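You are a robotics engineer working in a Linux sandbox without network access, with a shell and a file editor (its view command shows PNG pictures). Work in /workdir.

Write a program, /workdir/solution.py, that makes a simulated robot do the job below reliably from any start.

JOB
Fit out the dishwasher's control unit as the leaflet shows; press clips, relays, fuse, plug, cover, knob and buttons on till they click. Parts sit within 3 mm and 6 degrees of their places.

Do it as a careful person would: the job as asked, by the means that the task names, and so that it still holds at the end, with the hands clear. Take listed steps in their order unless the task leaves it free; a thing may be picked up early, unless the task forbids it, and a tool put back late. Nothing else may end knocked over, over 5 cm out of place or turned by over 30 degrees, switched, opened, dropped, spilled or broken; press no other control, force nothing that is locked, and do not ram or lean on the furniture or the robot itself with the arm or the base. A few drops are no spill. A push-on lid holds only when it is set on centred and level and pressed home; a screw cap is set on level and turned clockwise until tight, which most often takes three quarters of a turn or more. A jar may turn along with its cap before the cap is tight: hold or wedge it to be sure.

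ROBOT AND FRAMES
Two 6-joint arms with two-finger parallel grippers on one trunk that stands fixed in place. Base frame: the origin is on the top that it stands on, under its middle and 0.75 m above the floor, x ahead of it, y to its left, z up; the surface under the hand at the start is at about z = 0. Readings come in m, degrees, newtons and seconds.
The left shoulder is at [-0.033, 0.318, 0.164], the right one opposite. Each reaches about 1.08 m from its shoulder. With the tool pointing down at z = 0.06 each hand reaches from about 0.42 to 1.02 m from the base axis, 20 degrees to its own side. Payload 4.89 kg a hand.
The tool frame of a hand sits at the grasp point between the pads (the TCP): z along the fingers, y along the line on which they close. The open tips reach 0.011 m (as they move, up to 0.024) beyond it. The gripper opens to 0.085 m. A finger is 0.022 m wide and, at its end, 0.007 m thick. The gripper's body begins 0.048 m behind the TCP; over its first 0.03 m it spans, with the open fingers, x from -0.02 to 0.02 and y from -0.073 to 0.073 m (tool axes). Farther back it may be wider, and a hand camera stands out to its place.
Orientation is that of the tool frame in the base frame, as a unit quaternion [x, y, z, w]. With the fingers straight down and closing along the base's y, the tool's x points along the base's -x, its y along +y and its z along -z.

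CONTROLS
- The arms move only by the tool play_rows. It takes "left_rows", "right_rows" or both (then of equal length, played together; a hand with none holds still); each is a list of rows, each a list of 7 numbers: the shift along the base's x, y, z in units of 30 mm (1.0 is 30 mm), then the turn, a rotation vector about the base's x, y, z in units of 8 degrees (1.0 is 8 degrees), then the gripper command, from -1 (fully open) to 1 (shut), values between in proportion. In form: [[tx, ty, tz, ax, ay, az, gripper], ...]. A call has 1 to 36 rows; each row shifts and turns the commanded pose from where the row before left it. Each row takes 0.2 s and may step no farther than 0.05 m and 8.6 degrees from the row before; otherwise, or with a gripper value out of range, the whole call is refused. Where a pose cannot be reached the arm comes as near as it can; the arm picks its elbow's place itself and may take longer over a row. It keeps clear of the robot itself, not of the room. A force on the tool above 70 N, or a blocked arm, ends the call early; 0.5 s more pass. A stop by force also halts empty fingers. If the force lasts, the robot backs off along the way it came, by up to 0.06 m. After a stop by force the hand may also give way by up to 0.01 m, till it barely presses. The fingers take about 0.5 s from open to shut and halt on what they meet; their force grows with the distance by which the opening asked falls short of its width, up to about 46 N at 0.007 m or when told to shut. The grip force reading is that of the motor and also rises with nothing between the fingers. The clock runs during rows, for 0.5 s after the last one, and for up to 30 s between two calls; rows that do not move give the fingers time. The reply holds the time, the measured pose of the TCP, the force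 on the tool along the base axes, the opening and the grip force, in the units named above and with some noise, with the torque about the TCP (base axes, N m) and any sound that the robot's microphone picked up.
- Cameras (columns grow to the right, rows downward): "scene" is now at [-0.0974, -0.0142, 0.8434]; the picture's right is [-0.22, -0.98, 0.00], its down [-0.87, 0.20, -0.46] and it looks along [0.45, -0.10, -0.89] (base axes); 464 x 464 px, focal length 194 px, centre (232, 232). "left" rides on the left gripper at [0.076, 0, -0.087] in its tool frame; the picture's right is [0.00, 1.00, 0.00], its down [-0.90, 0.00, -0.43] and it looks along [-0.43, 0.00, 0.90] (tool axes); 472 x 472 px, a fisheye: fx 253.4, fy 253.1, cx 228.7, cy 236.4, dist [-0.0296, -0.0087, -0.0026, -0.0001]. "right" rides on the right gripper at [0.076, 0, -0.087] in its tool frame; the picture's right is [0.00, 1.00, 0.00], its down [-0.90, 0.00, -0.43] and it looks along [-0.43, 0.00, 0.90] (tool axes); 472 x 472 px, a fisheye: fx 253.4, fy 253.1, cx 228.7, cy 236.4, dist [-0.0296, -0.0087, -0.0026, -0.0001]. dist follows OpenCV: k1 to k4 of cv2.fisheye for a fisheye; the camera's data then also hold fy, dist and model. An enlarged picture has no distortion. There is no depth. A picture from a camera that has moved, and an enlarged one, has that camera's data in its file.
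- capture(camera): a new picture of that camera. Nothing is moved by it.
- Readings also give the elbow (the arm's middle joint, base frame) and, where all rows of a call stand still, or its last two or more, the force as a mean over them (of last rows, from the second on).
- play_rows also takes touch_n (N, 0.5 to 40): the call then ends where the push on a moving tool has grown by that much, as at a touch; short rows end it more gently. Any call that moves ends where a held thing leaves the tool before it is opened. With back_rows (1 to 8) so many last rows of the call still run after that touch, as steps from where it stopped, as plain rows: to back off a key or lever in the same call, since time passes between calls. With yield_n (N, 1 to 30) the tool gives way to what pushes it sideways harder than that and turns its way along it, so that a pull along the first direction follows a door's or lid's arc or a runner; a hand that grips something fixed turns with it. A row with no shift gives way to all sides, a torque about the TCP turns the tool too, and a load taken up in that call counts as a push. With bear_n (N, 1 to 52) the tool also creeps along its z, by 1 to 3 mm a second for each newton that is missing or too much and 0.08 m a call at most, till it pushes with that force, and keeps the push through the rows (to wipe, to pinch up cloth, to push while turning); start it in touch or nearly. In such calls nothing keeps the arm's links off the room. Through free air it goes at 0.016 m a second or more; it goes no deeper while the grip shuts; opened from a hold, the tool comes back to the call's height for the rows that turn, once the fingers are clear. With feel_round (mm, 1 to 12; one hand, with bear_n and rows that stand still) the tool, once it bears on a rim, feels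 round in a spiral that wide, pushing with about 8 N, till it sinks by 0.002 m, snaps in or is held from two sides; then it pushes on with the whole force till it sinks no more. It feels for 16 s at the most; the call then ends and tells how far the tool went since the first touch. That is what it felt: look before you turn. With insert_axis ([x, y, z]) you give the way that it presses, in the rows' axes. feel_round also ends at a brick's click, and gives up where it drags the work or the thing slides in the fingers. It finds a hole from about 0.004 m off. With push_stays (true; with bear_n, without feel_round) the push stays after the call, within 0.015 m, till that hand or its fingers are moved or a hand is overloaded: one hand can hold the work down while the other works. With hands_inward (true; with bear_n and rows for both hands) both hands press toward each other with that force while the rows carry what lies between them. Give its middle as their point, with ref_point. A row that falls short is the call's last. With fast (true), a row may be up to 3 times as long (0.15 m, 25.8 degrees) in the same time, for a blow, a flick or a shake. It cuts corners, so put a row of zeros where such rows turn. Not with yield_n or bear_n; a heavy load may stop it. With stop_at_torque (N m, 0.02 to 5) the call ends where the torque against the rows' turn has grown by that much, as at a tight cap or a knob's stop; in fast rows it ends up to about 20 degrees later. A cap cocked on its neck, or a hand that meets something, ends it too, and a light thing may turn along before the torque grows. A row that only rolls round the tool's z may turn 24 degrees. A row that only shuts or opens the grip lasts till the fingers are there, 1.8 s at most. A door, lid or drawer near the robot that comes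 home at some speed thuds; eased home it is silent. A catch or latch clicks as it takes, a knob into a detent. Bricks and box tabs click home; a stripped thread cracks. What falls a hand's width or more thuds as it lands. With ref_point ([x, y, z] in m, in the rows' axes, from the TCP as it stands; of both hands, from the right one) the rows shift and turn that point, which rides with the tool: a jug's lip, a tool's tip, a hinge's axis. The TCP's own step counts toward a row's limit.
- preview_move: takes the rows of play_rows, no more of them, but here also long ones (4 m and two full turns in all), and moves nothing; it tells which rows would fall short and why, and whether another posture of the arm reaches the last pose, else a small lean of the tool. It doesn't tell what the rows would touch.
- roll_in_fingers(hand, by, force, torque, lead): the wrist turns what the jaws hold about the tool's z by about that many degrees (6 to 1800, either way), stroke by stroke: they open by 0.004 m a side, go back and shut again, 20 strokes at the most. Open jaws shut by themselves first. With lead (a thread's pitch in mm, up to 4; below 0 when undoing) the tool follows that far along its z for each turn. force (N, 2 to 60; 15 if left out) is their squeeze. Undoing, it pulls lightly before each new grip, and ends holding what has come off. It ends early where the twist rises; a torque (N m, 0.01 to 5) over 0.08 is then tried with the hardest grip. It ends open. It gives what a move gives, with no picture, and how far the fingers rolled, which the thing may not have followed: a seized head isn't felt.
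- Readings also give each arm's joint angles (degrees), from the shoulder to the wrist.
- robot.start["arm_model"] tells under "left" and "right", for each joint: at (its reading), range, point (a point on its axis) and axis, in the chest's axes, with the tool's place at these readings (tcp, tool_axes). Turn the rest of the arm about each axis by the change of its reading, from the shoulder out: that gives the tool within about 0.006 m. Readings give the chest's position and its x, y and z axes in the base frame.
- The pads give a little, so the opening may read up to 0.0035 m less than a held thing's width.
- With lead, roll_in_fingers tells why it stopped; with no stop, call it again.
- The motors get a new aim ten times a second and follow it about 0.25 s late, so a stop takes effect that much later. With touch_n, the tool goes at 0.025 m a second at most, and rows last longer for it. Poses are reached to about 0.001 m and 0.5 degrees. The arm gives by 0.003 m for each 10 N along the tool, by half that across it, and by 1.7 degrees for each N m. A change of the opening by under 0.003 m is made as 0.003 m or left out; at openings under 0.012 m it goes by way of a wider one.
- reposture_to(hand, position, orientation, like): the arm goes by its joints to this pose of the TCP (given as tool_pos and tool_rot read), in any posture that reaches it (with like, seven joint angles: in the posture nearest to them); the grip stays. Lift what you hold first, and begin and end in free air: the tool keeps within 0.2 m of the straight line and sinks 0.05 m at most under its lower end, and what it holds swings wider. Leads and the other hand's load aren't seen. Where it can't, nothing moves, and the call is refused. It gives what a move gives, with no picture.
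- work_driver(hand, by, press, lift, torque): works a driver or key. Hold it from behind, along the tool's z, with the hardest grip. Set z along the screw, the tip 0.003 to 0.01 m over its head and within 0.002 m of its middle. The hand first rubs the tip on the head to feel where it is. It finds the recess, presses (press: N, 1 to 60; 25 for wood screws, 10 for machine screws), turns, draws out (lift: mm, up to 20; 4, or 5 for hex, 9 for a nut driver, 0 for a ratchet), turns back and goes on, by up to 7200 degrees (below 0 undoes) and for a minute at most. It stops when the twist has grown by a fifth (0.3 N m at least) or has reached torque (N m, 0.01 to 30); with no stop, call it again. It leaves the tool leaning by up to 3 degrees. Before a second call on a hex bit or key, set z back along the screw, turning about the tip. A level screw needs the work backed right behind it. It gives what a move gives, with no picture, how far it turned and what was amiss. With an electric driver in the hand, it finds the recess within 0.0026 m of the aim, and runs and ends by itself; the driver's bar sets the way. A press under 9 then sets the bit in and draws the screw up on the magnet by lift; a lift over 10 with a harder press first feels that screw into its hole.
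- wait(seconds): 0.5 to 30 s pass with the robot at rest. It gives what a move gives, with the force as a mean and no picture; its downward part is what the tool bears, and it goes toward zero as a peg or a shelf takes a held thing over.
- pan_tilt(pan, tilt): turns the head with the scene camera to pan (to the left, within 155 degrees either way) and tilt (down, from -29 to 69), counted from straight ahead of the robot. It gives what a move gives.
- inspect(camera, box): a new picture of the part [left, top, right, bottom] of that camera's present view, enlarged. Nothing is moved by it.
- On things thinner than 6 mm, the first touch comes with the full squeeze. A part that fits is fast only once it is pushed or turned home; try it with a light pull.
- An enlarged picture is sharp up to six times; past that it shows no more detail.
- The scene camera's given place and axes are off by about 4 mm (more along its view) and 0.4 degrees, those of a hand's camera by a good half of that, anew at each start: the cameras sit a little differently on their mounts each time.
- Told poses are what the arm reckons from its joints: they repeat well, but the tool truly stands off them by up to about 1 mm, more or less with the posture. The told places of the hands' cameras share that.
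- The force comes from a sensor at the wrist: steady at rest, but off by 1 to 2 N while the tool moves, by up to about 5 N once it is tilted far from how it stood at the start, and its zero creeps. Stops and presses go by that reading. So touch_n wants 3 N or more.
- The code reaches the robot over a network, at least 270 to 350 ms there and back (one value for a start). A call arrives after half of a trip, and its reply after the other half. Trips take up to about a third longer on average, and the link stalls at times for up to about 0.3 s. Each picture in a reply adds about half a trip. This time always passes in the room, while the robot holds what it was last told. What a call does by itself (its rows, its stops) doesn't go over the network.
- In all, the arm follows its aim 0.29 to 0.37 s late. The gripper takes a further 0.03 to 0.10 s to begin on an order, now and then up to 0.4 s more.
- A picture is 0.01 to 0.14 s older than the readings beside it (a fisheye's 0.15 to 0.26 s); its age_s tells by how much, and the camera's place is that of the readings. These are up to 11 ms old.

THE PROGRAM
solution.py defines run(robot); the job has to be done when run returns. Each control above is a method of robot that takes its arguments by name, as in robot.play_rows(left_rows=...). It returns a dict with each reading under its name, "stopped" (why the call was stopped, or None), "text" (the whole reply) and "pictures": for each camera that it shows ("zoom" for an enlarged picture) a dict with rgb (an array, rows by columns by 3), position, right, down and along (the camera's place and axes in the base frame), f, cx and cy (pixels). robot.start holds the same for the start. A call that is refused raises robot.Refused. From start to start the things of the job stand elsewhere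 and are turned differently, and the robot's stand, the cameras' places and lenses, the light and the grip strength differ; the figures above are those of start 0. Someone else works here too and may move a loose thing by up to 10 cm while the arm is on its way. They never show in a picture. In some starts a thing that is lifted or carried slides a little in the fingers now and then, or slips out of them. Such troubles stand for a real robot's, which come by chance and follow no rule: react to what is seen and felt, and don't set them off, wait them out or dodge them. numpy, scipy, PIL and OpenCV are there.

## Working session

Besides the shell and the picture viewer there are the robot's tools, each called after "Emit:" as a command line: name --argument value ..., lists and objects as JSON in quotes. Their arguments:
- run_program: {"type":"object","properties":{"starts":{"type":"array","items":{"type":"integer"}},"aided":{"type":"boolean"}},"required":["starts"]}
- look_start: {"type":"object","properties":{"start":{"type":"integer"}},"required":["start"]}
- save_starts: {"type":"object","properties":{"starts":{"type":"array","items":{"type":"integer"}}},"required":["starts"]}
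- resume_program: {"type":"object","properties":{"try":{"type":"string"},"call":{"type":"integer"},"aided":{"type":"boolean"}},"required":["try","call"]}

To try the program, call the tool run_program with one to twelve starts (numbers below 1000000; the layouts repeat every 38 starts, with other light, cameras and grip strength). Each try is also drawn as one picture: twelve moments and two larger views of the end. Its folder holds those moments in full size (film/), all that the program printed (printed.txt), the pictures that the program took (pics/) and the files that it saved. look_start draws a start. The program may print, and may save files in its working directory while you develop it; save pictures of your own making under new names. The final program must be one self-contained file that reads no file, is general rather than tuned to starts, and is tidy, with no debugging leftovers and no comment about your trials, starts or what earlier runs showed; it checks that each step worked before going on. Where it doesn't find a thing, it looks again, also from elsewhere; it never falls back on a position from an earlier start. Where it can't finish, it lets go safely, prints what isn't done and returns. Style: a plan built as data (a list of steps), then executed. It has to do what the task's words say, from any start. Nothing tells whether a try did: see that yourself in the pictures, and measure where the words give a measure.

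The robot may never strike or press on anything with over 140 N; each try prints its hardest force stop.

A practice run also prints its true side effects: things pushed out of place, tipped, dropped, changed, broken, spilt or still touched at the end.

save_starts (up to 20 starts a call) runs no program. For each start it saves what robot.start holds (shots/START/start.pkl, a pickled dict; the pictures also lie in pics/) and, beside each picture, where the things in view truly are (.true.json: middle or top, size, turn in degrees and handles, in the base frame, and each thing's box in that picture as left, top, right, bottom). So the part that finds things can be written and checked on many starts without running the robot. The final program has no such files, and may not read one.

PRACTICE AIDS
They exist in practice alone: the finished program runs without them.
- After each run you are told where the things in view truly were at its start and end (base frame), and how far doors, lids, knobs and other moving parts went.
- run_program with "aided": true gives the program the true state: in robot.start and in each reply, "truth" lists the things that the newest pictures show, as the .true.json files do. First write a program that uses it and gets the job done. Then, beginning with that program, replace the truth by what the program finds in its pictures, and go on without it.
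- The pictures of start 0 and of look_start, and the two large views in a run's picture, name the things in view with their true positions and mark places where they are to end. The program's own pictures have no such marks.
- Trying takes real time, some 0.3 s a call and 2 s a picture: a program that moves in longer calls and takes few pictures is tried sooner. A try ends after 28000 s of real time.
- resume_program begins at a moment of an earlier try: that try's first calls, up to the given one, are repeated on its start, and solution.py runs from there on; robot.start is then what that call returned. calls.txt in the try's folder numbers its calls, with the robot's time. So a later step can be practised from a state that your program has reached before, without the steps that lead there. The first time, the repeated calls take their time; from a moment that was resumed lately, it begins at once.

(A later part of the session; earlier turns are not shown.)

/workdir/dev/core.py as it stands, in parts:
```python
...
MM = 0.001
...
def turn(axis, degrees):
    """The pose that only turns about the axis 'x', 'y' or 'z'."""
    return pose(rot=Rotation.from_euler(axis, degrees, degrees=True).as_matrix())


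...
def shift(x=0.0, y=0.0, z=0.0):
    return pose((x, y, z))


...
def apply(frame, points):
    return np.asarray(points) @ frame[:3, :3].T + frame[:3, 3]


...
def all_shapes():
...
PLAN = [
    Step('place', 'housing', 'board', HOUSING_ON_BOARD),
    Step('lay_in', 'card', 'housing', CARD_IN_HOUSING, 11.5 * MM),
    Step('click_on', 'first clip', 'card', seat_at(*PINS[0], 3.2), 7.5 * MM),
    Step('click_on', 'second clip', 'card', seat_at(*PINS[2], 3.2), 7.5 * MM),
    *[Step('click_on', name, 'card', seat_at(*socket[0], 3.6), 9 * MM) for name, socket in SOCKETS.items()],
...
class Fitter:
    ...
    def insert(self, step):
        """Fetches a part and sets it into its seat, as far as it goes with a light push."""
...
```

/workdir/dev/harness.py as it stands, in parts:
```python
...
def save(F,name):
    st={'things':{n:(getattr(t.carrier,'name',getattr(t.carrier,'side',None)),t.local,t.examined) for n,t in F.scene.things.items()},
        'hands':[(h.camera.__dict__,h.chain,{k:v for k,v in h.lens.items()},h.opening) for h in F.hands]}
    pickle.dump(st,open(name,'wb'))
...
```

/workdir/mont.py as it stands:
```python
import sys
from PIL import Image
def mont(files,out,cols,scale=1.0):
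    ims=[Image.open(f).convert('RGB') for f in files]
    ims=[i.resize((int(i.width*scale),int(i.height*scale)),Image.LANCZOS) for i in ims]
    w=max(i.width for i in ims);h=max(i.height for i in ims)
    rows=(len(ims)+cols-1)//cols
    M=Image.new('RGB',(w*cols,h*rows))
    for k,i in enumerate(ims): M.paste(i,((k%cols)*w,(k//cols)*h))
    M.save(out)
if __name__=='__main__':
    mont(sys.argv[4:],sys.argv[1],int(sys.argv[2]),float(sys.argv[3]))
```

Emit:
run_program --starts '[159,162,163,174,179,183,186,188,216,231]'

```text
start 159: the program ran to its end; ended at 922 s after 494 calls; force stops 0; side effects: none; picture: runs/039_start159/film.png
truly, at the start (base frame, m): control housing middle [0.266, -0.119, 0.028], turned -90.0 degrees; circuit card middle [0.223, 0.102, 0.044], turned 89.0 degrees; white clip middle [0.422, -0.418, 0.016], turned -95.0 degrees; white clip middle [0.414, -0.387, 0.016], turned 130.0 degrees; blue relay middle [0.347, 0.147, 0.018], turned 95.0 degrees; blue relay middle [0.471, 0.042, 0.009], turned 143.0 degrees; orange relay middle [0.454, -0.225, 0.011], turned -14.0 degrees; fuse middle [0.454, -0.101, 0.007], turned -59.0 degrees; coding plug middle [0.383, -0.127, 0.023], turned -90.0 degrees; control cover middle [0.266, -0.374, 0.036], turned -90.0 degrees; program knob middle [0.383, -0.209, 0.019], turned -90.0 degrees; green button middle [0.383, -0.279, 0.017], turned -90.0 degrees; red button middle [0.439, -0.328, 0.008], turned 125.0 degrees; teal napkin middle [0.42, -0.605, 0.019], its own corners [[0.491, -0.613, 0.002], [0.465, -0.687, 0.001], [0.424, -0.636, 0.049], [0.442, -0.522, 0.001]], 26% lying open; control unit parts board middle [0.308, -0.129, 0.009], turned -90.0 degrees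; control unit leaflet middle [0.612, -0.144, 0.133], turned -90.0 degrees
truly, at the end (base frame, m): control housing middle [0.265, -0.119, 0.028], turned -90.0 degrees; circuit card middle [0.265, -0.135, 0.051], turned -90.0 degrees; white clip middle [0.221, -0.062, 0.034], turned -100.0 degrees; white clip middle [0.31, -0.21, 0.034], turned 133.0 degrees; blue relay middle [0.297, -0.078, 0.041], turned 90.0 degrees; blue relay middle [0.297, -0.115, 0.042], turned 90.0 degrees; orange relay middle [0.297, -0.157, 0.043], turned -90.0 degrees; fuse middle [0.257, -0.078, 0.04], turned -90.0 degrees; coding plug middle [0.269, -0.195, 0.04], turned -90.0 degrees; control cover middle [0.265, -0.119, 0.056], turned -90.0 degrees; program knob middle [0.227, -0.105, 0.078], turned -90.0 degrees; green button middle [0.227, -0.153, 0.075], turned -90.0 degrees; red button middle [0.227, -0.187, 0.075], turned 126.0 degrees; teal napkin middle [0.42, -0.605, 0.019], its own corners [[0.491, -0.613, 0.002], [0.465, -0.687, 0.001], [0.424, -0.636, 0.049], [0.442, -0.522, 0.001]], 26% lying open; green shorts middle [0.502, 0.379, 0.031], its own corners (two of the hem, then the upper outer ends) [[0.542, 0.425, 0.001], [0.436, 0.406, 0.001], [0.424, 0.394, 0.034], [0.499, 0.484, 0.002]], the middle of its top edge [0.422, 0.344, 0.057], 22% lying open
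the control unit is fitted out

start 162: the program ran to its end; ended at 1039 s after 591 calls; force stops 0; side effects: none; picture: runs/039_start162/film.png
truly, at the start (base frame, m): control housing middle [0.19, -0.124, 0.028], turned 118.0 degrees; circuit card middle [0.205, 0.179, 0.041], turned 159.0 degrees; white clip middle [0.391, -0.41, 0.016], turned -113.0 degrees; white clip middle [0.363, -0.446, 0.016], turned 125.0 degrees; blue relay middle [0.346, 0.094, 0.018], turned -74.0 degrees; blue relay middle [0.469, -0.031, 0.009], turned -17.0 degrees; orange relay middle [0.456, 0.022, 0.011], turned -39.0 degrees; fuse middle [0.469, -0.213, 0.007], turned 110.0 degrees; coding plug middle [0.385, -0.128, 0.023], turned -90.0 degrees; control cover middle [0.268, -0.375, 0.036], turned -90.0 degrees; program knob middle [0.385, -0.21, 0.019], turned -90.0 degrees; green button middle [0.385, -0.28, 0.017], turned -90.0 degrees; red button middle [0.459, -0.274, 0.008], turned 89.0 degrees; teal napkin middle [0.419, -0.606, 0.019], its own corners [[0.491, -0.614, 0.002], [0.465, -0.687, 0.001], [0.424, -0.636, 0.049], [0.442, -0.522, 0.001]], 26% lying open; control unit parts board middle [0.31, -0.13, 0.009], turned -90.0 degrees; control unit leaflet middle [0.614, -0.155, 0.133], turned -86.0 degrees
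truly, at the end (base frame, m): control housing middle [0.269, -0.121, 0.028], turned -90.0 degrees; circuit card middle [0.269, -0.138, 0.051], turned -90.0 degrees; white clip middle [0.225, -0.064, 0.034], turned -108.0 degrees; white clip middle [0.313, -0.212, 0.034], turned 125.0 degrees; blue relay middle [0.3, -0.118, 0.041], turned -90.0 degrees; blue relay middle [0.301, -0.08, 0.042], turned -90.0 degrees; orange relay middle [0.301, -0.16, 0.043], turned -90.0 degrees; fuse middle [0.261, -0.08, 0.04], turned -90.0 degrees; coding plug middle [0.273, -0.198, 0.039], turned -90.0 degrees; control cover middle [0.269, -0.121, 0.056], turned -90.0 degrees; program knob middle [0.231, -0.108, 0.078], turned -90.0 degrees; green button middle [0.231, -0.156, 0.075], turned -90.0 degrees; red button middle [0.231, -0.19, 0.075], turned 88.0 degrees; teal napkin middle [0.419, -0.605, 0.019], its own corners [[0.491, -0.614, 0.002], [0.465, -0.687, 0.001], [0.421, -0.633, 0.049], [0.442, -0.522, 0.001]], 26% lying open; green shorts middle [0.502, 0.379, 0.031], its own corners (two of the hem, then the upper outer ends) [[0.543, 0.425, 0.001], [0.436, 0.405, 0.001], [0.424, 0.394, 0.034], [0.499, 0.484, 0.002]], the middle of its top edge [0.422, 0.344, 0.057], 22% lying open
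fuse: the fuse slipped out
the control unit is fitted out

start 163: the program ran to its end; ended at 1071 s after 606 calls; force stops 0; side effects: none; picture: runs/039_start163/film.png
truly, at the start (base frame, m): control housing middle [0.268, -0.07, 0.028], turned -90.0 degrees; circuit card middle [0.24, 0.183, 0.044], turned -13.0 degrees; white clip middle [0.373, -0.352, 0.016], turned 35.0 degrees; white clip middle [0.36, -0.398, 0.016], turned -178.0 degrees; blue relay middle [0.395, 0.216, 0.018], turned -19.0 degrees; blue relay middle [0.47, 0.092, 0.009], turned -128.0 degrees; orange relay middle [0.433, 0.125, 0.017], turned 95.0 degrees; fuse middle [0.439, 0.036, 0.01], turned 50.0 degrees; coding plug middle [0.385, -0.078, 0.023], turned -90.0 degrees; control cover middle [0.268, -0.325, 0.036], turned -90.0 degrees; program knob middle [0.385, -0.16, 0.019], turned -90.0 degrees; green button middle [0.385, -0.23, 0.017], turned -90.0 degrees; red button middle [0.464, -0.125, 0.008], turned 14.0 degrees; control unit leaflet middle [0.627, -0.051, 0.133], turned -90.0 degrees; control unit parts board middle [0.31, -0.08, 0.009], turned -90.0 degrees; teal napkin middle [0.419, -0.556, 0.019], its own corners [[0.491, -0.564, 0.002], [0.465, -0.637, 0.001], [0.424, -0.586, 0.049], [0.442, -0.472, 0.001]], 26% lying open
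truly, at the end (base frame, m): control housing middle [0.268, -0.071, 0.028], turned -90.0 degrees; circuit card middle [0.267, -0.088, 0.051], turned -90.0 degrees; white clip middle [0.224, -0.013, 0.034], turned 35.0 degrees; white clip middle [0.311, -0.162, 0.034], turned -163.0 degrees; blue relay middle [0.299, -0.068, 0.041], turned -90.0 degrees; blue relay middle [0.299, -0.03, 0.042], turned -90.0 degrees; orange relay middle [0.299, -0.11, 0.043], turned 89.0 degrees; fuse middle [0.259, -0.03, 0.04], turned -90.0 degrees; coding plug middle [0.271, -0.148, 0.04], turned -90.0 degrees; control cover middle [0.268, -0.071, 0.056], turned -90.0 degrees; program knob middle [0.229, -0.058, 0.078], turned -91.0 degrees; green button middle [0.229, -0.106, 0.075], turned -90.0 degrees; red button middle [0.229, -0.14, 0.075], turned 14.0 degrees; teal napkin middle [0.419, -0.556, 0.019], its own corners [[0.491, -0.564, 0.002], [0.465, -0.637, 0.001], [0.424, -0.586, 0.049], [0.442, -0.472, 0.001]], 26% lying open; green shorts middle [0.502, 0.429, 0.031], its own corners (two of the hem, then the upper outer ends) [[0.543, 0.475, 0.001], [0.436, 0.455, 0.001], [0.424, 0.444, 0.034], [0.499, 0.534, 0.002]], the middle of its top edge [0.422, 0.394, 0.057], 22% lying open
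fuse: the fuse slipped out
the control unit is fitted out

start 174: the program ran to its end; ended at 973 s after 529 calls; force stops 0; side effects: none; picture: runs/039_start174/film.png
truly, at the start (base frame, m): control housing middle [0.268, -0.12, 0.028], turned -90.0 degrees; circuit card middle [0.208, 0.133, 0.042], turned 99.0 degrees; white clip middle [0.418, -0.403, 0.016], turned -177.0 degrees; white clip middle [0.418, -0.355, 0.016], turned -46.0 degrees; blue relay middle [0.433, 0.175, 0.015], turned -170.0 degrees; blue relay middle [0.448, 0.047, 0.009], turned -2.0 degrees; orange relay middle [0.42, -0.15, 0.02], turned 98.0 degrees; fuse middle [0.478, -0.039, 0.007], turned -145.0 degrees; coding plug middle [0.385, -0.128, 0.023], turned -90.0 degrees; control cover middle [0.268, -0.375, 0.036], turned -90.0 degrees; program knob middle [0.385, -0.21, 0.019], turned -90.0 degrees; green button middle [0.385, -0.28, 0.017], turned -90.0 degrees; red button middle [0.486, -0.294, 0.008], turned 121.0 degrees; teal napkin middle [0.419, -0.606, 0.019], its own corners [[0.491, -0.614, 0.002], [0.465, -0.687, 0.001], [0.424, -0.636, 0.049], [0.442, -0.522, 0.001]], 26% lying open; control unit leaflet middle [0.616, -0.069, 0.133], turned -91.0 degrees; control unit parts board middle [0.31, -0.13, 0.009], turned -90.0 degrees
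truly, at the end (base frame, m): control housing middle [0.268, -0.12, 0.028], turned -90.0 degrees; circuit card middle [0.268, -0.137, 0.051], turned -90.0 degrees; white clip middle [0.313, -0.211, 0.034], turned -176.0 degrees; white clip middle [0.224, -0.063, 0.034], turned -46.0 degrees; blue relay middle [0.3, -0.117, 0.041], turned -90.0 degrees; blue relay middle [0.3, -0.079, 0.041], turned 90.0 degrees; orange relay middle [0.3, -0.159, 0.043], turned -90.0 degrees; fuse middle [0.26, -0.079, 0.04], turned -90.0 degrees; coding plug middle [0.272, -0.197, 0.039], turned -90.0 degrees; control cover middle [0.268, -0.12, 0.056], turned -90.0 degrees; program knob middle [0.23, -0.107, 0.078], turned -89.0 degrees; green button middle [0.23, -0.155, 0.075], turned -89.0 degrees; red button middle [0.23, -0.189, 0.075], turned 122.0 degrees; teal napkin middle [0.419, -0.606, 0.019], its own corners [[0.491, -0.614, 0.002], [0.465, -0.687, 0.001], [0.424, -0.636, 0.049], [0.442, -0.522, 0.001]], 26% lying open; green shorts middle [0.502, 0.378, 0.031], its own corners (two of the hem, then the upper outer ends) [[0.543, 0.425, 0.001], [0.436, 0.405, 0.001], [0.424, 0.394, 0.034], [0.499, 0.484, 0.002]], the middle of its top edge [0.423, 0.344, 0.057], 22% lying open
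second blue relay: the fingers met something on their way to the second blue relay
the control unit is fitted out

start 179: the program ran to its end; ended at 1042 s after 567 calls; force stops 0; side effects: none; picture: runs/039_start179/film.png
truly, at the start (base frame, m): control housing middle [0.195, -0.101, 0.026], turned -49.0 degrees; circuit card middle [0.2, 0.145, 0.041], turned 24.0 degrees; white clip middle [0.452, -0.409, 0.007], turned -63.0 degrees; white clip middle [0.395, -0.441, 0.016], turned 69.0 degrees; blue relay middle [0.424, 0.173, 0.018], turned -143.0 degrees; blue relay middle [0.352, -0.089, 0.018], turned -83.0 degrees; orange relay middle [0.461, -0.113, 0.011], turned 25.0 degrees; fuse middle [0.462, -0.016, 0.007], turned -81.0 degrees; coding plug middle [0.385, -0.128, 0.023], turned -90.0 degrees; control cover middle [0.268, -0.375, 0.036], turned -90.0 degrees; program knob middle [0.385, -0.21, 0.019], turned -90.0 degrees; green button middle [0.385, -0.28, 0.017], turned -90.0 degrees; red button middle [0.482, -0.187, 0.008], turned -83.0 degrees; teal napkin middle [0.419, -0.606, 0.019], its own corners [[0.491, -0.614, 0.002], [0.465, -0.687, 0.001], [0.424, -0.636, 0.049], [0.442, -0.522, 0.001]], 26% lying open; control unit leaflet middle [0.618, -0.114, 0.133], turned -89.0 degrees; control unit parts board middle [0.31, -0.13, 0.009], turned -90.0 degrees
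truly, at the end (base frame, m): control housing middle [0.267, -0.121, 0.028], turned -90.0 degrees; circuit card middle [0.267, -0.138, 0.051], turned -90.0 degrees; white clip middle [0.312, -0.211, 0.034], turned -171.0 degrees; white clip middle [0.223, -0.064, 0.034], turned 72.0 degrees; blue relay middle [0.299, -0.118, 0.041], turned -90.0 degrees; blue relay middle [0.299, -0.08, 0.042], turned -90.0 degrees; orange relay middle [0.299, -0.16, 0.043], turned -89.0 degrees; fuse middle [0.259, -0.08, 0.04], turned -90.0 degrees; coding plug middle [0.271, -0.198, 0.039], turned -89.0 degrees; control cover middle [0.267, -0.121, 0.056], turned -90.0 degrees; program knob middle [0.229, -0.108, 0.078], turned -90.0 degrees; green button middle [0.229, -0.156, 0.075], turned -90.0 degrees; red button middle [0.229, -0.19, 0.075], turned -82.0 degrees; teal napkin middle [0.419, -0.606, 0.019], its own corners [[0.491, -0.614, 0.002], [0.465, -0.687, 0.001], [0.424, -0.636, 0.049], [0.442, -0.522, 0.001]], 26% lying open; green shorts middle [0.502, 0.379, 0.031], its own corners (two of the hem, then the upper outer ends) [[0.543, 0.425, 0.001], [0.436, 0.405, 0.001], [0.424, 0.394, 0.034], [0.499, 0.484, 0.002]], the middle of its top edge [0.422, 0.344, 0.057], 22% lying open
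the control unit is fitted out

start 183: the program ran to its end; ended at 1082 s after 599 calls; force stops 0; side effects: none; picture: runs/039_start183/film.png
truly, at the start (base frame, m): control housing middle [0.199, -0.073, 0.027], turned 130.0 degrees; circuit card middle [0.245, 0.177, 0.044], turned -81.0 degrees; white clip middle [0.375, -0.36, 0.016], turned 137.0 degrees; white clip middle [0.432, -0.35, 0.007], turned -102.0 degrees; blue relay middle [0.345, 0.165, 0.018], turned 170.0 degrees; blue relay middle [0.463, -0.035, 0.009], turned -141.0 degrees; orange relay middle [0.46, -0.257, 0.011], turned -8.0 degrees; fuse middle [0.466, 0.094, 0.007], turned -130.0 degrees; coding plug middle [0.382, -0.079, 0.023], turned -90.0 degrees; control cover middle [0.264, -0.326, 0.036], turned -90.0 degrees; program knob middle [0.382, -0.161, 0.019], turned -90.0 degrees; green button middle [0.381, -0.231, 0.017], turned -90.0 degrees; red button middle [0.415, -0.215, 0.017], turned -123.0 degrees; teal napkin middle [0.42, -0.555, 0.019], its own corners [[0.491, -0.563, 0.002], [0.465, -0.637, 0.001], [0.424, -0.586, 0.049], [0.442, -0.472, 0.001]], 26% lying open; control unit leaflet middle [0.611, -0.052, 0.133], turned -87.0 degrees; control unit parts board middle [0.307, -0.081, 0.009], turned -90.0 degrees
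truly, at the end (base frame, m): control housing middle [0.266, -0.073, 0.028], turned -90.0 degrees; circuit card middle [0.265, -0.09, 0.051], turned -90.0 degrees; white clip middle [0.222, -0.016, 0.034], turned 136.0 degrees; white clip middle [0.309, -0.164, 0.034], turned -103.0 degrees; blue relay middle [0.297, -0.071, 0.042], turned -90.0 degrees; blue relay middle [0.298, -0.033, 0.042], turned -90.0 degrees; orange relay middle [0.297, -0.113, 0.043], turned -90.0 degrees; fuse middle [0.258, -0.033, 0.04], turned 89.0 degrees; coding plug middle [0.269, -0.15, 0.04], turned -90.0 degrees; control cover middle [0.266, -0.073, 0.056], turned -90.0 degrees; program knob middle [0.228, -0.06, 0.078], turned -91.0 degrees; green button middle [0.227, -0.108, 0.075], turned -90.0 degrees; red button middle [0.227, -0.142, 0.075], turned -124.0 degrees; teal napkin middle [0.42, -0.555, 0.019], its own corners [[0.491, -0.563, 0.002], [0.465, -0.637, 0.001], [0.424, -0.586, 0.049], [0.442, -0.472, 0.001]], 26% lying open; green shorts middle [0.502, 0.429, 0.031], its own corners (two of the hem, then the upper outer ends) [[0.542, 0.475, 0.001], [0.436, 0.456, 0.001], [0.424, 0.444, 0.034], [0.499, 0.534, 0.002]], the middle of its top edge [0.422, 0.394, 0.057], 22% lying open
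card: the card slipped out
first blue relay: the first blue relay slipped out
the control unit is fitted out

start 186: the program ran to its end; ended at 945 s after 525 calls; force stops 0; side effects: none; picture: runs/039_start186/film.png
truly, at the start (base frame, m): control housing middle [0.206, -0.138, 0.026], turned 153.0 degrees; circuit card middle [0.178, 0.124, 0.039], turned -20.0 degrees; white clip middle [0.417, -0.401, 0.016], turned 145.0 degrees; white clip middle [0.411, -0.433, 0.016], turned 165.0 degrees; blue relay middle [0.323, 0.127, 0.018], turned 141.0 degrees; blue relay middle [0.477, -0.05, 0.009], turned -97.0 degrees; orange relay middle [0.419, -0.042, 0.02], turned -8.0 degrees; fuse middle [0.332, 0.055, 0.016], turned -120.0 degrees; coding plug middle [0.385, -0.128, 0.023], turned -90.0 degrees; control cover middle [0.268, -0.375, 0.036], turned -90.0 degrees; program knob middle [0.385, -0.21, 0.019], turned -90.0 degrees; green button middle [0.385, -0.28, 0.017], turned -90.0 degrees; red button middle [0.461, -0.127, 0.008], turned 157.0 degrees; teal napkin middle [0.419, -0.606, 0.019], its own corners [[0.491, -0.614, 0.002], [0.465, -0.687, 0.001], [0.424, -0.636, 0.049], [0.442, -0.522, 0.001]], 26% lying open; control unit leaflet middle [0.61, -0.117, 0.133], turned -89.0 degrees; control unit parts board middle [0.31, -0.13, 0.009], turned -90.0 degrees
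truly, at the end (base frame, m): control housing middle [0.269, -0.12, 0.028], turned -90.0 degrees; circuit card middle [0.269, -0.137, 0.051], turned -89.0 degrees; white clip middle [0.314, -0.21, 0.034], turned 136.0 degrees; white clip middle [0.225, -0.063, 0.034], turned 165.0 degrees; blue relay middle [0.3, -0.079, 0.041], turned 91.0 degrees; blue relay middle [0.301, -0.117, 0.041], turned -89.0 degrees; orange relay middle [0.301, -0.158, 0.043], turned -89.0 degrees; fuse middle [0.26, -0.078, 0.04], turned 91.0 degrees; coding plug middle [0.273, -0.197, 0.04], turned -89.0 degrees; control cover middle [0.269, -0.12, 0.056], turned -90.0 degrees; program knob middle [0.231, -0.107, 0.078], turned -91.0 degrees; green button middle [0.231, -0.155, 0.075], turned -89.0 degrees; red button middle [0.231, -0.189, 0.075], turned 157.0 degrees; teal napkin middle [0.419, -0.606, 0.019], its own corners [[0.491, -0.614, 0.002], [0.465, -0.687, 0.001], [0.424, -0.636, 0.049], [0.442, -0.522, 0.001]], 26% lying open; green shorts middle [0.502, 0.379, 0.031], its own corners (two of the hem, then the upper outer ends) [[0.543, 0.425, 0.001], [0.436, 0.405, 0.001], [0.424, 0.394, 0.034], [0.499, 0.484, 0.002]], the middle of its top edge [0.422, 0.344, 0.057], 22% lying open
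knob: the knob is not where it was
the control unit is fitted out

start 188: the program ran to its end; ended at 1129 s after 630 calls; force stops 0; side effects: none; picture: runs/039_start188/film.png
truly, at the start (base frame, m): control housing middle [0.268, -0.12, 0.028], turned -90.0 degrees; circuit card middle [0.21, 0.144, 0.042], turned 60.0 degrees; white clip middle [0.364, -0.405, 0.016], turned -36.0 degrees; white clip middle [0.355, -0.368, 0.016], turned 166.0 degrees; blue relay middle [0.398, 0.177, 0.018], turned 175.0 degrees; blue relay middle [0.417, 0.072, 0.018], turned 179.0 degrees; orange relay middle [0.442, -0.11, 0.011], turned 92.0 degrees; fuse middle [0.466, -0.165, 0.007], turned 47.0 degrees; coding plug middle [0.385, -0.128, 0.023], turned -90.0 degrees; control cover middle [0.268, -0.375, 0.036], turned -90.0 degrees; program knob middle [0.385, -0.21, 0.019], turned -90.0 degrees; green button middle [0.385, -0.28, 0.017], turned -90.0 degrees; red button middle [0.453, -0.29, 0.008], turned -85.0 degrees; control unit leaflet middle [0.614, -0.22, 0.133], turned -86.0 degrees; control unit parts board middle [0.31, -0.13, 0.009], turned -90.0 degrees; teal napkin middle [0.419, -0.606, 0.019], its own corners [[0.491, -0.614, 0.002], [0.465, -0.687, 0.001], [0.424, -0.636, 0.049], [0.442, -0.522, 0.001]], 26% lying open
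truly, at the end (base frame, m): control housing middle [0.268, -0.12, 0.028], turned -90.0 degrees; circuit card middle [0.268, -0.137, 0.051], turned -90.0 degrees; white clip middle [0.224, -0.063, 0.034], turned -36.0 degrees; white clip middle [0.312, -0.211, 0.034], turned 166.0 degrees; blue relay middle [0.3, -0.079, 0.042], turned 90.0 degrees; blue relay middle [0.3, -0.117, 0.041], turned 90.0 degrees; orange relay middle [0.3, -0.159, 0.043], turned -90.0 degrees; fuse middle [0.26, -0.079, 0.04], turned -90.0 degrees; coding plug middle [0.272, -0.197, 0.039], turned -90.0 degrees; control cover middle [0.268, -0.12, 0.056], turned -90.0 degrees; program knob middle [0.23, -0.107, 0.078], turned -91.0 degrees; green button middle [0.23, -0.155, 0.075], turned -89.0 degrees; red button middle [0.23, -0.189, 0.075], turned -85.0 degrees; teal napkin middle [0.419, -0.606, 0.019], its own corners [[0.491, -0.614, 0.002], [0.465, -0.687, 0.001], [0.424, -0.636, 0.049], [0.442, -0.522, 0.001]], 26% lying open; green shorts middle [0.502, 0.379, 0.031], its own corners (two of the hem, then the upper outer ends) [[0.543, 0.425, 0.001], [0.436, 0.405, 0.001], [0.424, 0.394, 0.034], [0.499, 0.484, 0.002]], the middle of its top edge [0.422, 0.344, 0.057], 22% lying open
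first clip: the fingers did not get hold of the first clip
orange relay: the orange relay slipped out
the control unit is fitted out

start 216: the program ran to its end; ended at 1106 s after 604 calls; force stops 0; side effects: none; picture: runs/039_start216/film.png
truly, at the start (base frame, m): control housing middle [0.196, -0.043, 0.025], turned 173.0 degrees; circuit card middle [0.221, 0.144, 0.044], turned -160.0 degrees; white clip middle [0.385, -0.33, 0.016], turned -90.0 degrees; white clip middle [0.434, -0.343, 0.007], turned -19.0 degrees; blue relay middle [0.406, 0.234, 0.018], turned -56.0 degrees; blue relay middle [0.424, 0.098, 0.018], turned 44.0 degrees; orange relay middle [0.441, -0.114, 0.015], turned 28.0 degrees; fuse middle [0.452, -0.014, 0.007], turned 62.0 degrees; coding plug middle [0.385, -0.078, 0.023], turned -90.0 degrees; control cover middle [0.268, -0.325, 0.036], turned -90.0 degrees; program knob middle [0.385, -0.16, 0.019], turned -90.0 degrees; green button middle [0.385, -0.23, 0.017], turned -90.0 degrees; red button middle [0.441, -0.183, 0.008], turned -135.0 degrees; teal napkin middle [0.42, -0.555, 0.019], its own corners [[0.491, -0.563, 0.002], [0.465, -0.637, 0.001], [0.424, -0.586, 0.049], [0.442, -0.472, 0.001]], 26% lying open; control unit leaflet middle [0.602, -0.101, 0.133], turned -85.0 degrees; control unit parts board middle [0.31, -0.08, 0.009], turned -90.0 degrees
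truly, at the end (base frame, m): control housing middle [0.266, -0.07, 0.028], turned -91.0 degrees; circuit card middle [0.266, -0.087, 0.051], turned -91.0 degrees; white clip middle [0.223, -0.012, 0.034], turned -91.0 degrees; white clip middle [0.309, -0.161, 0.034], turned -19.0 degrees; blue relay middle [0.299, -0.029, 0.042], turned -91.0 degrees; blue relay middle [0.298, -0.067, 0.041], turned 89.0 degrees; orange relay middle [0.298, -0.109, 0.043], turned -91.0 degrees; fuse middle [0.258, -0.029, 0.04], turned -91.0 degrees; coding plug middle [0.269, -0.147, 0.04], turned -91.0 degrees; control cover middle [0.266, -0.07, 0.056], turned -91.0 degrees; program knob middle [0.228, -0.056, 0.078], turned -93.0 degrees; green button middle [0.228, -0.104, 0.075], turned -91.0 degrees; red button middle [0.227, -0.138, 0.075], turned -136.0 degrees; teal napkin middle [0.42, -0.555, 0.019], its own corners [[0.491, -0.563, 0.002], [0.465, -0.637, 0.001], [0.424, -0.586, 0.049], [0.442, -0.472, 0.001]], 26% lying open; green shorts middle [0.502, 0.429, 0.031], its own corners (two of the hem, then the upper outer ends) [[0.542, 0.475, 0.001], [0.436, 0.456, 0.001], [0.424, 0.444, 0.034], [0.499, 0.534, 0.002]], the middle of its top edge [0.422, 0.394, 0.057], 22% lying open
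orange relay: the fingers did not get hold of the orange relay
knob: the knob does not find its way into its seat
the control unit is fitted out

start 231: the program ran to its end; ended at 1021 s after 525 calls; force stops 0; side effects: none; picture: runs/039_start231/film.png
truly, at the start (base frame, m): control housing middle [0.197, -0.094, 0.025], turned 173.0 degrees; circuit card middle [0.21, 0.123, 0.042], turned 133.0 degrees; white clip middle [0.412, -0.394, 0.016], turned -19.0 degrees; white clip middle [0.367, -0.406, 0.016], turned 96.0 degrees; blue relay middle [0.378, 0.164, 0.019], turned 172.0 degrees; blue relay middle [0.453, 0.071, 0.009], turned 42.0 degrees; orange relay middle [0.454, -0.122, 0.011], turned -83.0 degrees; fuse middle [0.343, -0.232, 0.016], turned 79.0 degrees; coding plug middle [0.385, -0.128, 0.023], turned -90.0 degrees; control cover middle [0.268, -0.375, 0.036], turned -90.0 degrees; program knob middle [0.385, -0.21, 0.019], turned -90.0 degrees; green button middle [0.385, -0.28, 0.017], turned -90.0 degrees; red button middle [0.454, -0.247, 0.008], turned 6.0 degrees; control unit leaflet middle [0.618, -0.131, 0.133], turned -89.0 degrees; teal napkin middle [0.419, -0.606, 0.019], its own corners [[0.491, -0.614, 0.002], [0.465, -0.687, 0.001], [0.424, -0.636, 0.049], [0.442, -0.522, 0.001]], 26% lying open; control unit parts board middle [0.31, -0.13, 0.009], turned -90.0 degrees
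truly, at the end (base frame, m): control housing middle [0.268, -0.12, 0.028], turned -90.0 degrees; circuit card middle [0.267, -0.138, 0.051], turned -90.0 degrees; white clip middle [0.312, -0.211, 0.034], turned -19.0 degrees; white clip middle [0.224, -0.063, 0.034], turned 98.0 degrees; blue relay middle [0.299, -0.117, 0.041], turned -90.0 degrees; blue relay middle [0.299, -0.08, 0.042], turned 90.0 degrees; orange relay middle [0.299, -0.159, 0.043], turned -90.0 degrees; fuse middle [0.259, -0.08, 0.04], turned -90.0 degrees; coding plug middle [0.271, -0.198, 0.039], turned -90.0 degrees; control cover middle [0.268, -0.12, 0.056], turned -90.0 degrees; program knob middle [0.229, -0.107, 0.078], turned -90.0 degrees; green button middle [0.229, -0.155, 0.075], turned -90.0 degrees; red button middle [0.229, -0.189, 0.075], turned 6.0 degrees; teal napkin middle [0.419, -0.606, 0.019], its own corners [[0.491, -0.614, 0.002], [0.465, -0.687, 0.001], [0.424, -0.636, 0.049], [0.442, -0.522, 0.001]], 26% lying open; green shorts middle [0.502, 0.379, 0.031], its own corners (two of the hem, then the upper outer ends) [[0.543, 0.425, 0.001], [0.436, 0.405, 0.001], [0.424, 0.394, 0.034], [0.499, 0.484, 0.002]], the middle of its top edge [0.422, 0.344, 0.057], 22% lying open
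the control unit is fitted out
```

```bash
cd /workdir; cmp solution.py dev/final_039.py && cmp solution.py runs/039_start231/solution.py && echo same; cat > /tmp/v.py <<'E'
import numpy as np
# housing xy, yaw, then card, clip, clip, blue, blue, orange, fuse, plug, cover, knob, green, red (mm)
D={159:(265,-119,-90,[265,-135,51,221,-62,34,310,-210,34,297,-78,41,297,-115,42,297,-157,43,257,-78,40,269,-195,40,265,-119,56,227,-105,78,227,-153,75,227,-187,75]),
162:(269,-121,-90,[269,-138,51,225,-64,34,313,-212,34,301,-80,42,300,-118,41,301,-160,43,261,-80,40,273,-198,39,269,-121,56,231,-108,78,231,-156,75,231,-190,75]),
163:(268,-71,-90,[267,-88,51,224,-13,34,311,-162,34,299,-30,42,299,-68,41,299,-110,43,259,-30,40,271,-148,40,268,-71,56,229,-58,78,229,-106,75,229,-140,75]),
174:(268,-120,-90,[268,-137,51,224,-63,34,313,-211,34,300,-79,41,300,-117,41,300,-159,43,260,-79,40,272,-197,39,268,-120,56,230,-107,78,230,-155,75,230,-189,75]),
179:(267,-121,-90,[267,-138,51,223,-64,34,312,-211,34,299,-80,42,299,-118,41,299,-160,43,259,-80,40,271,-198,39,267,-121,56,229,-108,78,229,-156,75,229,-190,75]),
183:(266,-73,-90,[265,-90,51,222,-16,34,309,-164,34,298,-33,42,297,-71,42,297,-113,43,258,-33,40,269,-150,40,266,-73,56,228,-60,78,227,-108,75,227,-142,75]),
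186:(269,-120,-90,[269,-137,51,225,-63,34,314,-210,34,300,-79,41,301,-117,41,301,-158,43,260,-78,40,273,-197,40,269,-120,56,231,-107,78,231,-155,75,231,-189,75]),
188:(268,-120,-90,[268,-137,51,224,-63,34,312,-211,34,300,-79,42,300,-117,41,300,-159,43,260,-79,40,272,-197,39,268,-120,56,230,-107,78,230,-155,75,230,-189,75]),
216:(266,-70,-91,[266,-87,51,223,-12,34,309,-161,34,299,-29,42,298,-67,41,298,-109,43,258,-29,40,269,-147,40,266,-70,56,228,-56,78,228,-104,75,227,-138,75]),
231:(268,-120,-90,[267,-138,51,224,-63,34,312,-211,34,299,-80,42,299,-117,41,299,-159,43,259,-80,40,271,-198,39,268,-120,56,229,-107,78,229,-155,75,229,-189,75])}
import sys; sys.path.insert(0,'/workdir/dev')
from core import *
SH=all_shapes()
for k,(x,y,a,p) in D.items():
    F={'housing':shift(x*MM,y*MM,9*MM)@turn('z',a)}
    for st in PLAN[1:]: F[st.part]=F[st.base]@st.seat
    e=[np.linalg.norm(apply(F[st.part],SH[st.part].middle)*1e3-q) for st,q in zip(PLAN[1:],np.reshape(p,(-1,3)))]
    print(k,'max %.1f mm'%max(e),PLAN[1+int(np.argmax(e))].part)
E
python /tmp/v.py; ls runs/039_start216/film; python - <<'E'
import glob
from PIL import Image,ImageDraw
from mont import mont
fs=[]
for k in (159,162,163,174,179,183,186,188,216,231):
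    f=sorted(glob.glob(f'/workdir/runs/039_start{k}/pics/*_zoom.png'),key=lambda f:int(f.split('/')[-1].split('_')[0]))[-1]
    im=Image.open(f).convert('RGB').resize((300,300)); sc=Image.open(f'/workdir/runs/039_start{k}/film.png').convert('RGB').crop((1060,440,1180,540)).resize((300,250),Image.LANCZOS)
    M=Image.new('RGB',(300,550)); M.paste(im,(0,0)); M.paste(sc,(0,300)); ImageDraw.Draw(M).text((4,4),str(k),fill=(255,0,0)); M.save(f'/tmp/e{k}.png'); fs.append(f'/tmp/e{k}.png')
mont(fs,'/tmp/end.png',5)
E
grep -nE "open\(|pickle|truth|/workdir|sleep|TODO|debug|start [0-9]" solution.py; sed -n 1,30p solution.py
```

```text
same
159 max 1.1 mm green button
162 max 1.2 mm second blue relay
163 max 1.2 mm second blue relay
174 max 1.0 mm second clip
179 max 1.4 mm second clip
183 max 1.5 mm second blue relay
186 max 1.4 mm second clip
188 max 0.8 mm cover
216 max 1.0 mm second clip
231 max 1.5 mm plug
00_0s.png
01_46s.png
02_83s.png
03_133s.png
04_196s.png
05_279s.png
06_349s.png
07_478s.png
08_668s.png
09_824s.png
10_964s.png
11_1106s.png
"""Fits out the dishwasher's control unit, step by step as its leaflet shows.

Lengths are in metres (in millimetres where a part's shape is written down),
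angles in degrees, and poses are 4 x 4 matrices in the robot's base frame.
"""
import functools
import itertools
from collections import Counter
from typing import NamedTuple

import cv2
import numpy as np
from scipy.spatial.transform import Rotation

MM = 0.001


class Trouble(Exception):
    """Something did not go as planned; the step has to be looked at anew."""


class NoWay(Trouble):
    """A hand cannot get to a pose."""


# ---------------------------------------------------------------- geometry

def turn(axis, degrees):
    """The pose that only turns about the axis 'x', 'y' or 'z'."""
    return pose(rot=Rotation.from_euler(axis, degrees, degrees=True).as_matrix())
```

View /tmp/end.png

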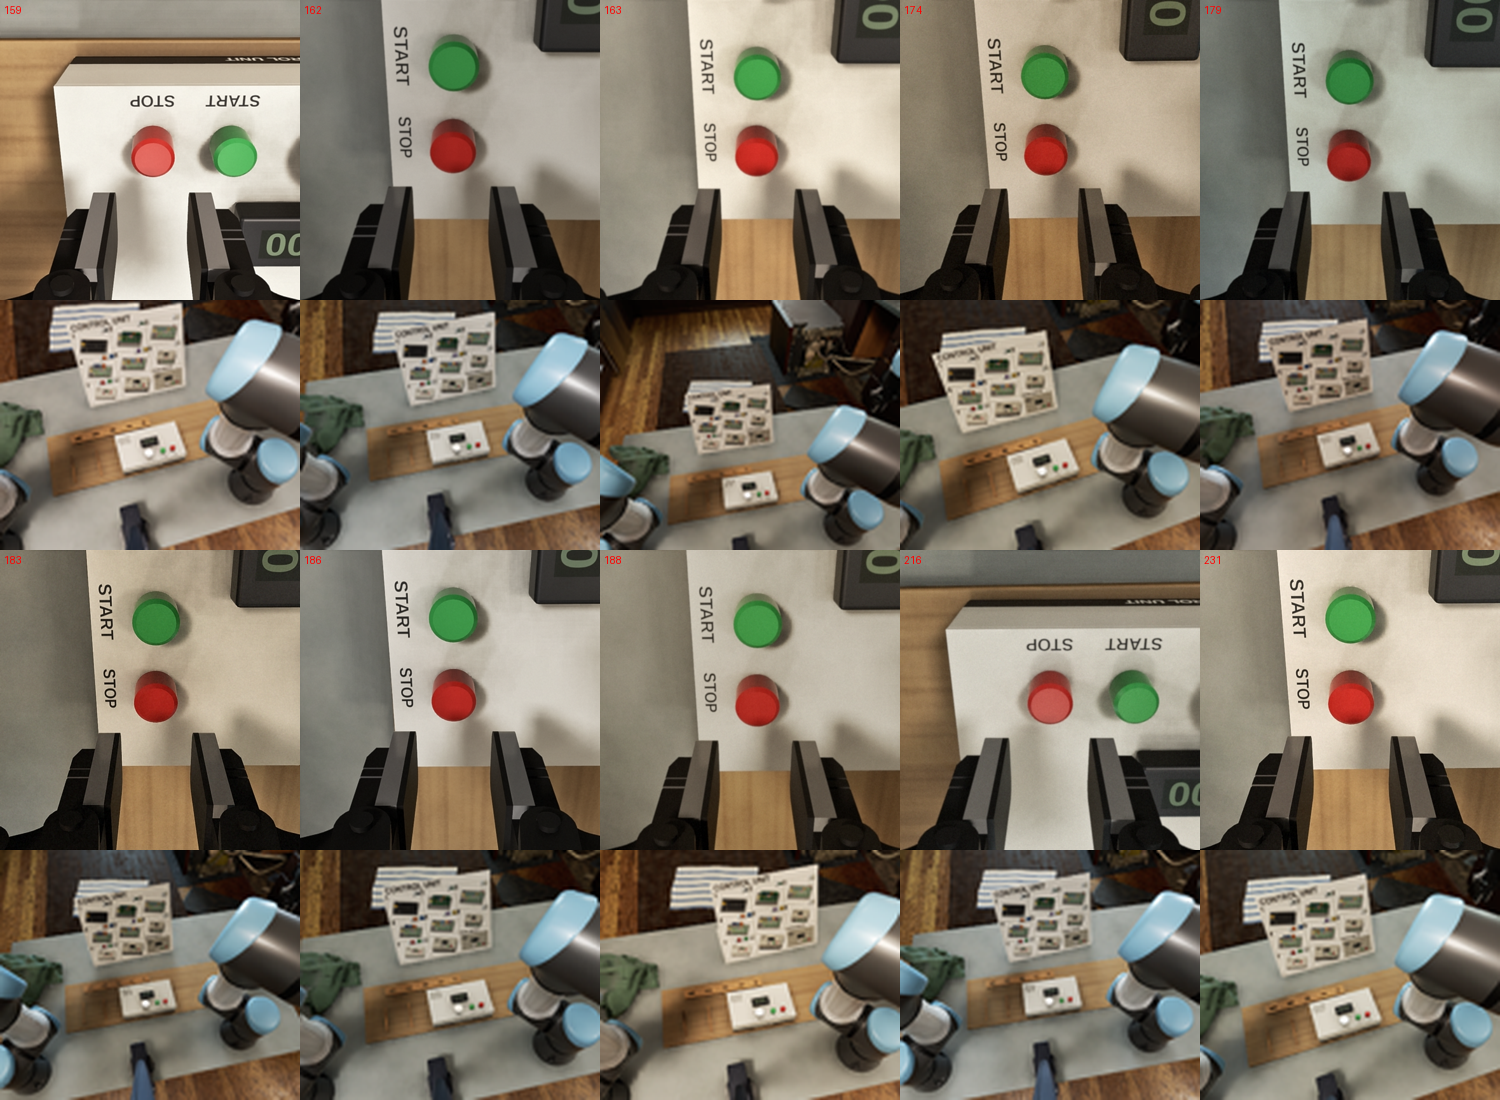

